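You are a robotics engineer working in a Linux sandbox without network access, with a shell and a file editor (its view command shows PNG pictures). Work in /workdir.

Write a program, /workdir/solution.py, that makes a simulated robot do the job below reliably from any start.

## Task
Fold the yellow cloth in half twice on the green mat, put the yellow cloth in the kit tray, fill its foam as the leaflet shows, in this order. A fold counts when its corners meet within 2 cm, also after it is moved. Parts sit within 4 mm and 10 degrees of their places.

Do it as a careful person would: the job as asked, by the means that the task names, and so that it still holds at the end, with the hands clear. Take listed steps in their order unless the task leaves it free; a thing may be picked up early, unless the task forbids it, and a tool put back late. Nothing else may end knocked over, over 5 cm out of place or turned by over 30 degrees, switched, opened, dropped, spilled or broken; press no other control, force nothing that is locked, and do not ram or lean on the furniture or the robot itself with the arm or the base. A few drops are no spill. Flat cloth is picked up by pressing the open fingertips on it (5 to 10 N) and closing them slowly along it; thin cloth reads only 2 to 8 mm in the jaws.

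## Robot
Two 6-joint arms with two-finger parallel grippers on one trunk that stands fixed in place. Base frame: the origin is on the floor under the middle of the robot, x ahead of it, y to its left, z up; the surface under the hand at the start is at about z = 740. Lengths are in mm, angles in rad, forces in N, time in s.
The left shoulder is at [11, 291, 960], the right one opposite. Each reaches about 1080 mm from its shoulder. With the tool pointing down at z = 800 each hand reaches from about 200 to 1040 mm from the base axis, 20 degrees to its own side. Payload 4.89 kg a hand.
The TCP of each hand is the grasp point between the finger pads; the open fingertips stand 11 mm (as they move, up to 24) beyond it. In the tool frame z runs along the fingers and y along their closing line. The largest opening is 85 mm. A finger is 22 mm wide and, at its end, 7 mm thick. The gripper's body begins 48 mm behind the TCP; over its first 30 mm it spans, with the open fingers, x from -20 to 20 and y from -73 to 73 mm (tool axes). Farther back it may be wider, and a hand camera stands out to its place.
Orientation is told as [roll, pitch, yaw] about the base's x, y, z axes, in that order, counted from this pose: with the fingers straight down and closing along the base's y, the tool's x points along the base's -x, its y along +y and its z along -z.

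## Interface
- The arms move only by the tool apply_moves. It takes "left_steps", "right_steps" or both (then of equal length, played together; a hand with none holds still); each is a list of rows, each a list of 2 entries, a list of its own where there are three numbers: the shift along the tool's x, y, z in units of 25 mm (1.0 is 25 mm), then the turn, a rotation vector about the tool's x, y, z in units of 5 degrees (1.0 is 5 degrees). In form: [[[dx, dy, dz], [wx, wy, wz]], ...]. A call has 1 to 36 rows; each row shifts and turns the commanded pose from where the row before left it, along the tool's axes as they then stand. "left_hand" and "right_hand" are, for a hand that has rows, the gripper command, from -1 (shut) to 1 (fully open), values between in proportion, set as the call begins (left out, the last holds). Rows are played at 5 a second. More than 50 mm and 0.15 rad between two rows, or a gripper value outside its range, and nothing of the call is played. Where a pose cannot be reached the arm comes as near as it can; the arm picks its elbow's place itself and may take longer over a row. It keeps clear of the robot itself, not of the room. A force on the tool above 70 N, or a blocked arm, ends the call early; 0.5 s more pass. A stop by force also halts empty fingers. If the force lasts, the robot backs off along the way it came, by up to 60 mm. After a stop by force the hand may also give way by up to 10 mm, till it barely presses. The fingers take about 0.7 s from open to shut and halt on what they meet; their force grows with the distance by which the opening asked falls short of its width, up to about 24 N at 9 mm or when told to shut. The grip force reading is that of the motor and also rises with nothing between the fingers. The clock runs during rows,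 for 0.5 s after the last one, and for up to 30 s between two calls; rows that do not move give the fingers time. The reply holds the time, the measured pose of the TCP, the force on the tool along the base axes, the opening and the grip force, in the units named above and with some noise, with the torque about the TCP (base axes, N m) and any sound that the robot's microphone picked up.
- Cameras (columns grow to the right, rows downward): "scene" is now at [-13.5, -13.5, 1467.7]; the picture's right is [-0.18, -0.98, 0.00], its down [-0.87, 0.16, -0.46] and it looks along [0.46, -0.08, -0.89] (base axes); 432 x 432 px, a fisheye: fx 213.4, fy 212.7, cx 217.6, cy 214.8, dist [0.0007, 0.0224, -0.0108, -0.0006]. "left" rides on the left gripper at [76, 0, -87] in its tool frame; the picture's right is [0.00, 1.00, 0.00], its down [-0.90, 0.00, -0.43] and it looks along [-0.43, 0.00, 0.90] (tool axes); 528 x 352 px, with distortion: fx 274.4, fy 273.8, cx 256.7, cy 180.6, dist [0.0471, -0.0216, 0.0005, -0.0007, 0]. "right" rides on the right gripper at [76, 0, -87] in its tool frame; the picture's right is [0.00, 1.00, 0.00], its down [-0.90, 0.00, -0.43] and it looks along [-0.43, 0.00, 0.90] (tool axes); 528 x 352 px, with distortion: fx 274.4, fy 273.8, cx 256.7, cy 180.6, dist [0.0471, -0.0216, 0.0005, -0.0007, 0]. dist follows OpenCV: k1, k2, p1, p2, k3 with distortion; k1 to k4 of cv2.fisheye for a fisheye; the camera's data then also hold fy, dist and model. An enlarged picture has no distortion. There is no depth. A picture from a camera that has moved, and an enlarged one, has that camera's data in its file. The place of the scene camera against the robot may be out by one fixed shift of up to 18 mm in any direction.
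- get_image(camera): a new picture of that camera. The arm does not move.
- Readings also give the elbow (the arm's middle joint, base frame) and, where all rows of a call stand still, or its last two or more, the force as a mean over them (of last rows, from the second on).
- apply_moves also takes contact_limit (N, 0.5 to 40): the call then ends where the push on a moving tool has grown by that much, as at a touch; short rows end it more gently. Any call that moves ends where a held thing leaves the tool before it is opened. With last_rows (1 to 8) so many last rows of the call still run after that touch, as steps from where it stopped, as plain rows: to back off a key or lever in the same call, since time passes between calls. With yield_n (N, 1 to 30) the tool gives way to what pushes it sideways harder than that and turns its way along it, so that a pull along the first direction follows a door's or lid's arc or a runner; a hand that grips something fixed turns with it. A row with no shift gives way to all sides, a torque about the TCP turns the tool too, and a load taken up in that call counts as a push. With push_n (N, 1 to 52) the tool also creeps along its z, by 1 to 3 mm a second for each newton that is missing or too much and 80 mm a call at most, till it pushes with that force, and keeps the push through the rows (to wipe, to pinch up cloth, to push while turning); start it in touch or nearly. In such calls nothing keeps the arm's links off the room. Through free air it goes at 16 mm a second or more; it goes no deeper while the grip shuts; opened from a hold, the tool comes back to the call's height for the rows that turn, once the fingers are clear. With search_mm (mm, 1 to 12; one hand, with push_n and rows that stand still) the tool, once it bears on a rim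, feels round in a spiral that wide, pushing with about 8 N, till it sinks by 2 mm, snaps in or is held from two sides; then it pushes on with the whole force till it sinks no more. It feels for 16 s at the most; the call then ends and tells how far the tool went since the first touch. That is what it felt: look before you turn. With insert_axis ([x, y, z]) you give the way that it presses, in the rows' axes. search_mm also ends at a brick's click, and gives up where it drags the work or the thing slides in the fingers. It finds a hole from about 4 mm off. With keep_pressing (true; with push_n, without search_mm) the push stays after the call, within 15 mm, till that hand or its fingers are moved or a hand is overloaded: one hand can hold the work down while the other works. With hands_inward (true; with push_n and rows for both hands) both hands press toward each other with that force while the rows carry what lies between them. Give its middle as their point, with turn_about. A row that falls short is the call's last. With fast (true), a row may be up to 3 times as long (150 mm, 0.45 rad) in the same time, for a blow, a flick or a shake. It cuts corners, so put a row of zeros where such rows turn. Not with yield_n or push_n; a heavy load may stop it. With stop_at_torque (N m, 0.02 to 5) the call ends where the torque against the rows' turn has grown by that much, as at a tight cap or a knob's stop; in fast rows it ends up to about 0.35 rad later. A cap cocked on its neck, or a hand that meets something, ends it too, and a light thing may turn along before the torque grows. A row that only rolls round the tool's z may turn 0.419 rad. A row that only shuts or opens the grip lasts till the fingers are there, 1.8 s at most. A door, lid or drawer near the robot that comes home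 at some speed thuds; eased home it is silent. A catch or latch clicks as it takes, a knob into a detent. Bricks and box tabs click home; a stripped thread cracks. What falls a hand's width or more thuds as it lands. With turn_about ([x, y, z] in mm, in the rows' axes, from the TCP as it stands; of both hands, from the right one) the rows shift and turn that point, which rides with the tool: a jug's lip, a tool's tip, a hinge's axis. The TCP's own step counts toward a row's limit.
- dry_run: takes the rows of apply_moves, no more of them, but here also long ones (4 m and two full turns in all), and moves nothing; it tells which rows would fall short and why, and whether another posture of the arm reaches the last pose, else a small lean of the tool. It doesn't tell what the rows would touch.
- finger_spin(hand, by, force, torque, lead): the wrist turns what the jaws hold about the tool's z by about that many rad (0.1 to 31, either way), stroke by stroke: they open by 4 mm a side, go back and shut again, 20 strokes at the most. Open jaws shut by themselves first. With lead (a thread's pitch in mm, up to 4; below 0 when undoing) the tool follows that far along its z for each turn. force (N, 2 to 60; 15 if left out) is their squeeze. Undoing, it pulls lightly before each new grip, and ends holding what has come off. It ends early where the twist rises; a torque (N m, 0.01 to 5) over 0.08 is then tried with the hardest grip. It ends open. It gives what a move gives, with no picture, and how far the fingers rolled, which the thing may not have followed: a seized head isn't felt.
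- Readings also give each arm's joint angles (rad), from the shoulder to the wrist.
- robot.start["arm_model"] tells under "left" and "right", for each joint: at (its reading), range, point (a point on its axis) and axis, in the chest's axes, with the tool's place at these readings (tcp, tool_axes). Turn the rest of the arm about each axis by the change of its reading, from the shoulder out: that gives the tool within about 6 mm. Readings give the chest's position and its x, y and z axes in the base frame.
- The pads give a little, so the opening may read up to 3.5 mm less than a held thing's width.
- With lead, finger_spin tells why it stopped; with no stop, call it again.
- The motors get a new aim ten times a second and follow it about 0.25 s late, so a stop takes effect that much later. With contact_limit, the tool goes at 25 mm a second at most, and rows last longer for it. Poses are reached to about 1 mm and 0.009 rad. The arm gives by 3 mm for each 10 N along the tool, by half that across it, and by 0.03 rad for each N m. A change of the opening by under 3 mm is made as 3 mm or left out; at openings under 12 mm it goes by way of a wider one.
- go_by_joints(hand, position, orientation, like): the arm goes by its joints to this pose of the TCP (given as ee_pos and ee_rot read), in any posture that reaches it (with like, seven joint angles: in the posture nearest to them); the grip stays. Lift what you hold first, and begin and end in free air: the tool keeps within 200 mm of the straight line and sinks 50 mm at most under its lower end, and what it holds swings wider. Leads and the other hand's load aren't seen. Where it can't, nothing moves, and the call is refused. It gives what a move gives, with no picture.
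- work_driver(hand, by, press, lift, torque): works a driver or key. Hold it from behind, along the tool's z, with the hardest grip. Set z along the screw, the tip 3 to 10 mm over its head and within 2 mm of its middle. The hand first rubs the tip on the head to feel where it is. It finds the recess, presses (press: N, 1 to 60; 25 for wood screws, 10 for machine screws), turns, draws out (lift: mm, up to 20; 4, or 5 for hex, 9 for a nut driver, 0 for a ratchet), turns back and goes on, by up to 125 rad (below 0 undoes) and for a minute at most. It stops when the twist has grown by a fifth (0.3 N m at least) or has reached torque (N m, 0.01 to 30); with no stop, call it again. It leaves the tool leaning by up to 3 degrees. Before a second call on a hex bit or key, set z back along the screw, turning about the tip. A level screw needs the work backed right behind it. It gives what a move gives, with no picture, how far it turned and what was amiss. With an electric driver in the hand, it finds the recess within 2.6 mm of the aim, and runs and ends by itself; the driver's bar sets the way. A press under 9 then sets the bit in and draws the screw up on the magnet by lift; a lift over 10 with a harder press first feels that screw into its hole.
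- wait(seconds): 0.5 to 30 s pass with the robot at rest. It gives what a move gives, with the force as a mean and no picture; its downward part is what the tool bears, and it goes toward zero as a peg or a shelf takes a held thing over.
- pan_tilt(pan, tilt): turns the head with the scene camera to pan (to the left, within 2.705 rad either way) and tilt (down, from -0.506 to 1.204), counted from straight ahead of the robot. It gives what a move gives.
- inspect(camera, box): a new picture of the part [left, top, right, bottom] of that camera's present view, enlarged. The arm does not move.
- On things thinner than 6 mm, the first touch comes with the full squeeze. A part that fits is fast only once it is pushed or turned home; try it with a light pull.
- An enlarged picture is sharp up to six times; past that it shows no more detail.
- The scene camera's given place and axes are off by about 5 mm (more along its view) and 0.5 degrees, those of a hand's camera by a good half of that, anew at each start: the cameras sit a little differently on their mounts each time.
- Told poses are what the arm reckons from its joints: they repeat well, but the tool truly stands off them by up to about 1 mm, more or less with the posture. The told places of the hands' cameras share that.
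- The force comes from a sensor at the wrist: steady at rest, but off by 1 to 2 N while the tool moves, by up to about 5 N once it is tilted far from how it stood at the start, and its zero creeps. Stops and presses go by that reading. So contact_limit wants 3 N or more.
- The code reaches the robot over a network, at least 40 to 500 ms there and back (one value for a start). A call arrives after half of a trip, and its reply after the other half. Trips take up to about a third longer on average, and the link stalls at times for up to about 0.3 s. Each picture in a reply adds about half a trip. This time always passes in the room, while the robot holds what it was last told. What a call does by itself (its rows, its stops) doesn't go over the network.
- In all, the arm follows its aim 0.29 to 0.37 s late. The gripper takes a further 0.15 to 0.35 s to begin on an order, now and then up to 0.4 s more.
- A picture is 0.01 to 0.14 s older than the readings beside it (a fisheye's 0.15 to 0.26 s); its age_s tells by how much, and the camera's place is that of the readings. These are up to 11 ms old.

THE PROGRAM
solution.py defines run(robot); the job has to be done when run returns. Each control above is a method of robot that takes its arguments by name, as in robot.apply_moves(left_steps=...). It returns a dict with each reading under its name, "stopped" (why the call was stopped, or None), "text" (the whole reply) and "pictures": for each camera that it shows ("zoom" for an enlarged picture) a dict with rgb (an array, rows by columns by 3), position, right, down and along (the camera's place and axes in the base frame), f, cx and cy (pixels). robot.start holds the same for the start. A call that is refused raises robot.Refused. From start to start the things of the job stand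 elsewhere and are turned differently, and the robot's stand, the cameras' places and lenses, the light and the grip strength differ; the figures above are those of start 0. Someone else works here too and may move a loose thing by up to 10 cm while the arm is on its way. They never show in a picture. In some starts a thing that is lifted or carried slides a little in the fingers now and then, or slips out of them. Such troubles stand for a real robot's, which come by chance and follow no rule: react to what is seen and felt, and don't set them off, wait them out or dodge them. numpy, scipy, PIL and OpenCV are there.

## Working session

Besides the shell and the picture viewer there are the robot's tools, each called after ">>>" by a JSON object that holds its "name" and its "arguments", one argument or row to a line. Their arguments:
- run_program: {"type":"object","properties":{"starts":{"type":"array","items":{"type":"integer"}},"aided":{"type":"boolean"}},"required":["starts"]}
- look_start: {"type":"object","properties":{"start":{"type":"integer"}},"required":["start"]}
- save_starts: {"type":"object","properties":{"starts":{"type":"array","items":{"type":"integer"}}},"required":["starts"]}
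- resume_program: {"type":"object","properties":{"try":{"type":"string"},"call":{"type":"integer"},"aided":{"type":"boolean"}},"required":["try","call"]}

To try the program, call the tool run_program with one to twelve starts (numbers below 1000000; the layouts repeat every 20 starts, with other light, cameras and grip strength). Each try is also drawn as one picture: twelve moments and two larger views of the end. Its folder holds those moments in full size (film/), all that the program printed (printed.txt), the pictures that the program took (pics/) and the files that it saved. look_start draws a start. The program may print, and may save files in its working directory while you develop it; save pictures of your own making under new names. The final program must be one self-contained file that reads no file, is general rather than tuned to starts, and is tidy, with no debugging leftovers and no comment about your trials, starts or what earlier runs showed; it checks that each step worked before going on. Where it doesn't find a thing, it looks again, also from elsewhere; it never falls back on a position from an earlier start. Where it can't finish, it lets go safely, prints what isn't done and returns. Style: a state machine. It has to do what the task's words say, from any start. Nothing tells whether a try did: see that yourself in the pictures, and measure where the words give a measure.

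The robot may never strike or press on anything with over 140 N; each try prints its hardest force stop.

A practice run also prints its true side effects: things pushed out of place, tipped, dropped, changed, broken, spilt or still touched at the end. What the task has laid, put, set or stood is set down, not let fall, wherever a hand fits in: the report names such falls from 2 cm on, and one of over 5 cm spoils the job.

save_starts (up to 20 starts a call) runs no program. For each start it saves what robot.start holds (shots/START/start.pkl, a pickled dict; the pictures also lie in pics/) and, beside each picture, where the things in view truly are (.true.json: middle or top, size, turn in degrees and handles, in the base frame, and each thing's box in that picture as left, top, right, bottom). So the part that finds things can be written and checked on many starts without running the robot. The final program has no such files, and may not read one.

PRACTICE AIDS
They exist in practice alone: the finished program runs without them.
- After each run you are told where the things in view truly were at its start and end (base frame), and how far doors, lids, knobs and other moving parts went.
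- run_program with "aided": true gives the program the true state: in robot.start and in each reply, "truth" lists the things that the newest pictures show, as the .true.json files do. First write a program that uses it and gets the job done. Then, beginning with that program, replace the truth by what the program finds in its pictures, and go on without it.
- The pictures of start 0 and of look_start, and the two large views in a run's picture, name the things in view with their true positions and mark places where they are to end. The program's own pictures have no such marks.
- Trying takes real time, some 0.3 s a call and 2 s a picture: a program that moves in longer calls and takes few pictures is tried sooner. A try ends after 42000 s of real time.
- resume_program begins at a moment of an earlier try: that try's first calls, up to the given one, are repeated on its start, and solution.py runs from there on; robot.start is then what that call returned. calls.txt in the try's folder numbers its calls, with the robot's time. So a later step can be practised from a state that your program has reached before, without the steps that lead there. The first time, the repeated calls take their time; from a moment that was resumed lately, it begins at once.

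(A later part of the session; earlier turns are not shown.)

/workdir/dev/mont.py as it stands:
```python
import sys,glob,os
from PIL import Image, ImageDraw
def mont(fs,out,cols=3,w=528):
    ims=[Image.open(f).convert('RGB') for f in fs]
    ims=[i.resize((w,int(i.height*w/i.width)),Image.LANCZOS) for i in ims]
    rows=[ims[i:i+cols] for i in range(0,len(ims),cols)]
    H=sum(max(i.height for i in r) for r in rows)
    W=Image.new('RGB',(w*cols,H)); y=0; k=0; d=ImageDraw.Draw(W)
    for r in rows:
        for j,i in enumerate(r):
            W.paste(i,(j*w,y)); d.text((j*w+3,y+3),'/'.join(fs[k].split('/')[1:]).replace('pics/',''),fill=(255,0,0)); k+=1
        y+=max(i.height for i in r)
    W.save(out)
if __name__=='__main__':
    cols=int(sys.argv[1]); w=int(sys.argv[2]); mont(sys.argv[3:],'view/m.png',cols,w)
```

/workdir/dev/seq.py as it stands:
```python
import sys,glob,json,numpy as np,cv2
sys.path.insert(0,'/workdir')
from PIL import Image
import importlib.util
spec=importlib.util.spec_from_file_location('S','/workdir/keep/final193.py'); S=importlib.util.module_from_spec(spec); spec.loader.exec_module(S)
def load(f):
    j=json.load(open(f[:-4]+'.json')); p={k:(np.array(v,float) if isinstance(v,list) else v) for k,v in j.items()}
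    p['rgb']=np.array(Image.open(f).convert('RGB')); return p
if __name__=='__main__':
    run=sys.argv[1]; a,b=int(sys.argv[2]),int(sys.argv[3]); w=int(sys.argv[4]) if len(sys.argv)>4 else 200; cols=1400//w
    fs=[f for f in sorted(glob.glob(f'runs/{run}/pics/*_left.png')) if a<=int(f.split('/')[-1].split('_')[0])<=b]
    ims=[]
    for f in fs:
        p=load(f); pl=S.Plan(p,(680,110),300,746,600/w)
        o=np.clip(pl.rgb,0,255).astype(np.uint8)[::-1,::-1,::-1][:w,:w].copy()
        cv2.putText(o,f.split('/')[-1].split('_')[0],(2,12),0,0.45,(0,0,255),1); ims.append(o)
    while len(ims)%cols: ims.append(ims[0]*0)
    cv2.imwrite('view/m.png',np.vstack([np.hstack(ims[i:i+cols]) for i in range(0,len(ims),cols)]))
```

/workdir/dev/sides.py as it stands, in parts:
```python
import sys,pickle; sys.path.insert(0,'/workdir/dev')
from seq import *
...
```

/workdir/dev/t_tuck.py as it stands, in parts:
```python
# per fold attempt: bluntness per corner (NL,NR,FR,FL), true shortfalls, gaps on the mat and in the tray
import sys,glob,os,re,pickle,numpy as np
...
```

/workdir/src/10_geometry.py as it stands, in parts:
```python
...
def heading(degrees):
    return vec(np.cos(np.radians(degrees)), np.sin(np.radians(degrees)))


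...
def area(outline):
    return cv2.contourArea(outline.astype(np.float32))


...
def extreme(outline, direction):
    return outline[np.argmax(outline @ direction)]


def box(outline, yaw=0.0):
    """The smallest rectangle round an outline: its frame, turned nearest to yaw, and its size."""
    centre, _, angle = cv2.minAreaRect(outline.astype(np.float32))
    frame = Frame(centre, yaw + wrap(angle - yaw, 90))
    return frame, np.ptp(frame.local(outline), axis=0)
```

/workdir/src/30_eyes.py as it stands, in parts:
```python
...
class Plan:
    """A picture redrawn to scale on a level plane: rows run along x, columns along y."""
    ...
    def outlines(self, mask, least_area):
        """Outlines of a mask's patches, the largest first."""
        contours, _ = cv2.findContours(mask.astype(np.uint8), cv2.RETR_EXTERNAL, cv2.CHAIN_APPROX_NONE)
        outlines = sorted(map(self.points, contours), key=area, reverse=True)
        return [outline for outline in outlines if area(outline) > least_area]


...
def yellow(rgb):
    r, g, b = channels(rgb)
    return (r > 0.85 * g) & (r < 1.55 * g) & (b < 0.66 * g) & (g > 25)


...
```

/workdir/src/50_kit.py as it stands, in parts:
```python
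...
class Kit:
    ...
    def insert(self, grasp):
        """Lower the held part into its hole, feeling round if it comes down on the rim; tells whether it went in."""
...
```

```bash
cd /workdir; cat dev/build.sh
```

```text
#!/bin/bash
# build.sh dev -> with logging; build.sh final -> stripped
cd /workdir
if [ "$1" = final ]; then cat src/*.py | grep -vE '^\s*(DEV|SAVE|SHOT)\(' > solution.py; else cat src/*.py ${2:+dev/x.py dev/$2.py} dev/wrap.py > solution.py; fi
python3 -c "import solution" && echo built $1 $2 $(wc -l < solution.py)
```

```bash
cd /workdir && sed -n 266,280p src/40_cloth.py; P=runs/206_start182/pics; python3 dev/mont.py 3 528 $P/102_left.png $P/116_left.png $P/129_left.png $P/143_left.png $P/186_left.png $P/214_left.png $P/229_left.png $P/243_left.png $P/271_left.png
```

```text
            DEV("  stroked", outward, TRUE())
            self.arms.nudge({"left": 30 * UP})
            self.look()
        if self.curled_corners(self.allowed_curl) or not self.lies_open():
            self.allowed_curl += 2
            raise StepFailed("a corner stays curled")

    def lift_plans(self, corners):
        """Ways to take two corners and hang the cloth over the mat: (grips, pair, direction to lay it, path)."""
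        for ends, yaws in product(sorted((corners, corners[::-1]), key=lambda ends: -ends[0][1]),
                                  ((-90, 90), (90, 90), (-90, -90))):
            inward = unit(self.place - (ends[0] + ends[1]) / 2)
            sides = [unit(extreme(along_edges(self.outline, corner, 60), inward) - corner) for corner in ends]
            spots = [corner + self.FLAP * side + self.INSET * left_of(side) * np.sign(left_of(side) @ (self.place - corner))
                     for corner, side in zip(ends, sides)]
```

View /workdir/view/m.png

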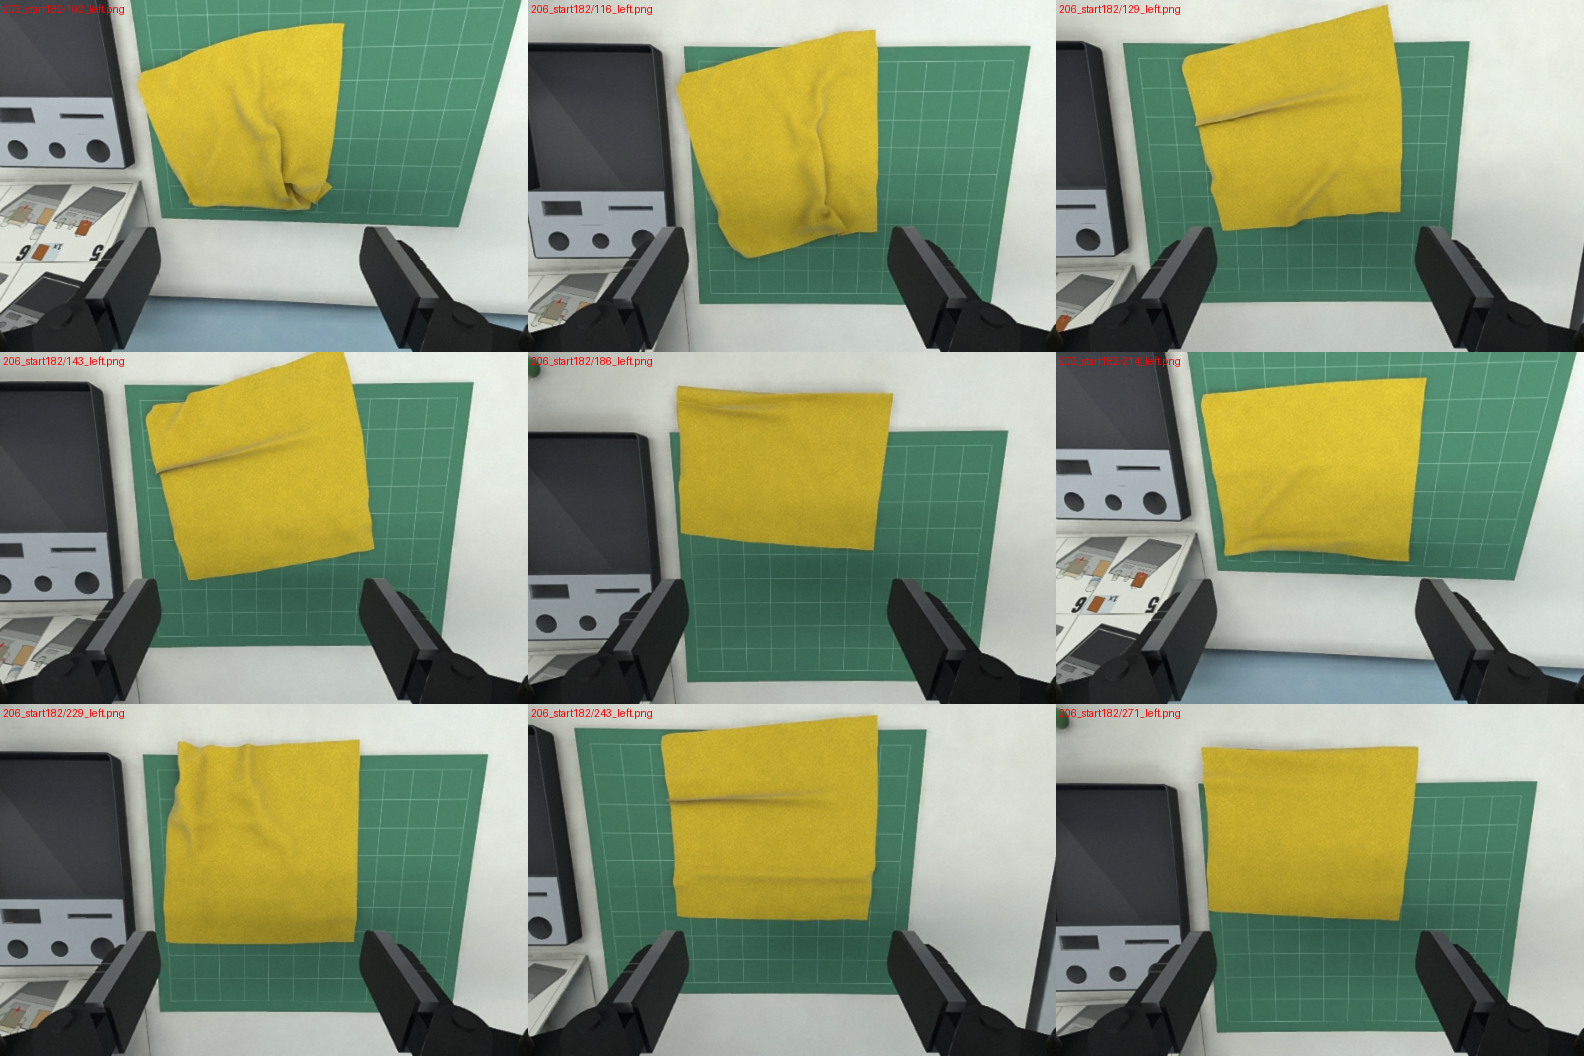

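```bash
cd /workdir && cat > dev/t_cyc.py <<'E'
import sys; sys.path.insert(0,'/workdir/dev')
from seq import *
run=sys.argv[1]
ims=[]
for n in sys.argv[2:]:
    p=load(f'runs/{run}/pics/{int(n):03d}_left.png'); pl=S.Plan(p,(680,80),280,746,1.6)
    o=pl.outlines(S.yellow(pl.rgb),5000)[0]
    fr,size=S.box(o)
    cs=[S.extreme(o,S.heading(fr.yaw+t)).round() for t in (135,225,315,45)]
    print(n,'area',round(S.area(o)),'size',size.round(),'yaw',round(fr.yaw,1),'NL,NR,FR,FL',*cs)
    im=np.clip(pl.rgb,0,255).astype(np.uint8)[::-1,::-1,::-1][:350,:350].copy()
    cv2.putText(im,n,(2,12),0,0.45,(0,0,255),1); ims.append(im)
while len(ims)%4: ims.append(ims[0]*0)
cv2.imwrite('view/m.png',np.vstack([np.hstack(ims[i:i+4]) for i in range(0,len(ims),4)]))
E
python3 dev/t_cyc.py 206_start182 214 229 300 314 384 398 546 559 698 710 935 948; cat dev/callof.py; python3 dev/callof.py 206_start182 214; python3 dev/callof.py 206_start182 229; python3 dev/callof.py 206_start182 243
```

```text
214 area 73558 size [262. 304.] yaw 1.7 NL,NR,FR,FL [635. 246.] [656. -50.] [894. -43.] [893. 258.]
229 area 83898 size [301. 304.] yaw 0.8 NL,NR,FR,FL [504. 242.] [509. -10.] [802. -43.] [798. 256.]
300 area 75188 size [262. 309.] yaw 1.3 NL,NR,FR,FL [632. 246.] [651. -50.] [891. -46.] [891. 261.]
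314 area 84751 size [302. 305.] yaw 0.8 NL,NR,FR,FL [501. 238.] [509. -16.] [800. -45.] [797. 256.]
384 area 75421 size [262. 310.] yaw 1.0 NL,NR,FR,FL [635. 245.] [651. -48.] [894. -48.] [894. 259.]
398 area 84963 size [301. 303.] yaw 2.1 NL,NR,FR,FL [501. 232.] [510. -30.] [806. -43.] [797. 253.]
546 area 75360 size [261. 309.] yaw 2.1 NL,NR,FR,FL [634. 243.] [653. -53.] [894. -48.] [891. 259.]
559 area 84086 size [302. 302.] yaw 1.4 NL,NR,FR,FL [504. 237.] [517. -14.] [803. -45.] [798. 253.]
698 area 75369 size [262. 309.] yaw 1.5 NL,NR,FR,FL [634. 243.] [651. -50.] [893. -48.] [891. 261.]
710 area 84067 size [304. 302.] yaw 0.0 NL,NR,FR,FL [504. 240.] [504.   0.] [798. -45.] [798. 254.]
935 area 75526 size [262. 309.] yaw 1.3 NL,NR,FR,FL [637. 246.] [651. -48.] [894. -45.] [896. 261.]
948 area 89233 size [303. 303.] yaw 2.2 NL,NR,FR,FL [504. 240.] [526. -51.] [813. -42.] [800. 254.]
import sys,glob,os
def table(d):
    n=sorted(int(os.path.basename(f).split('_')[0]) for f in glob.glob(d+'/pics/*.png'))
    n=[v for v in n if v]
    c=[int(l.split()[0]) for l in open(d+'/calls.txt') if 'get_image' in l or 'inspect' in l]
    return dict(zip(n,c[-len(n):]))
if __name__=='__main__':
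    t=table('runs/'+sys.argv[1]); print({p:t[int(p)] for p in sys.argv[2:]})
{'214': 181}
{'229': 195}
{'243': 208}
```

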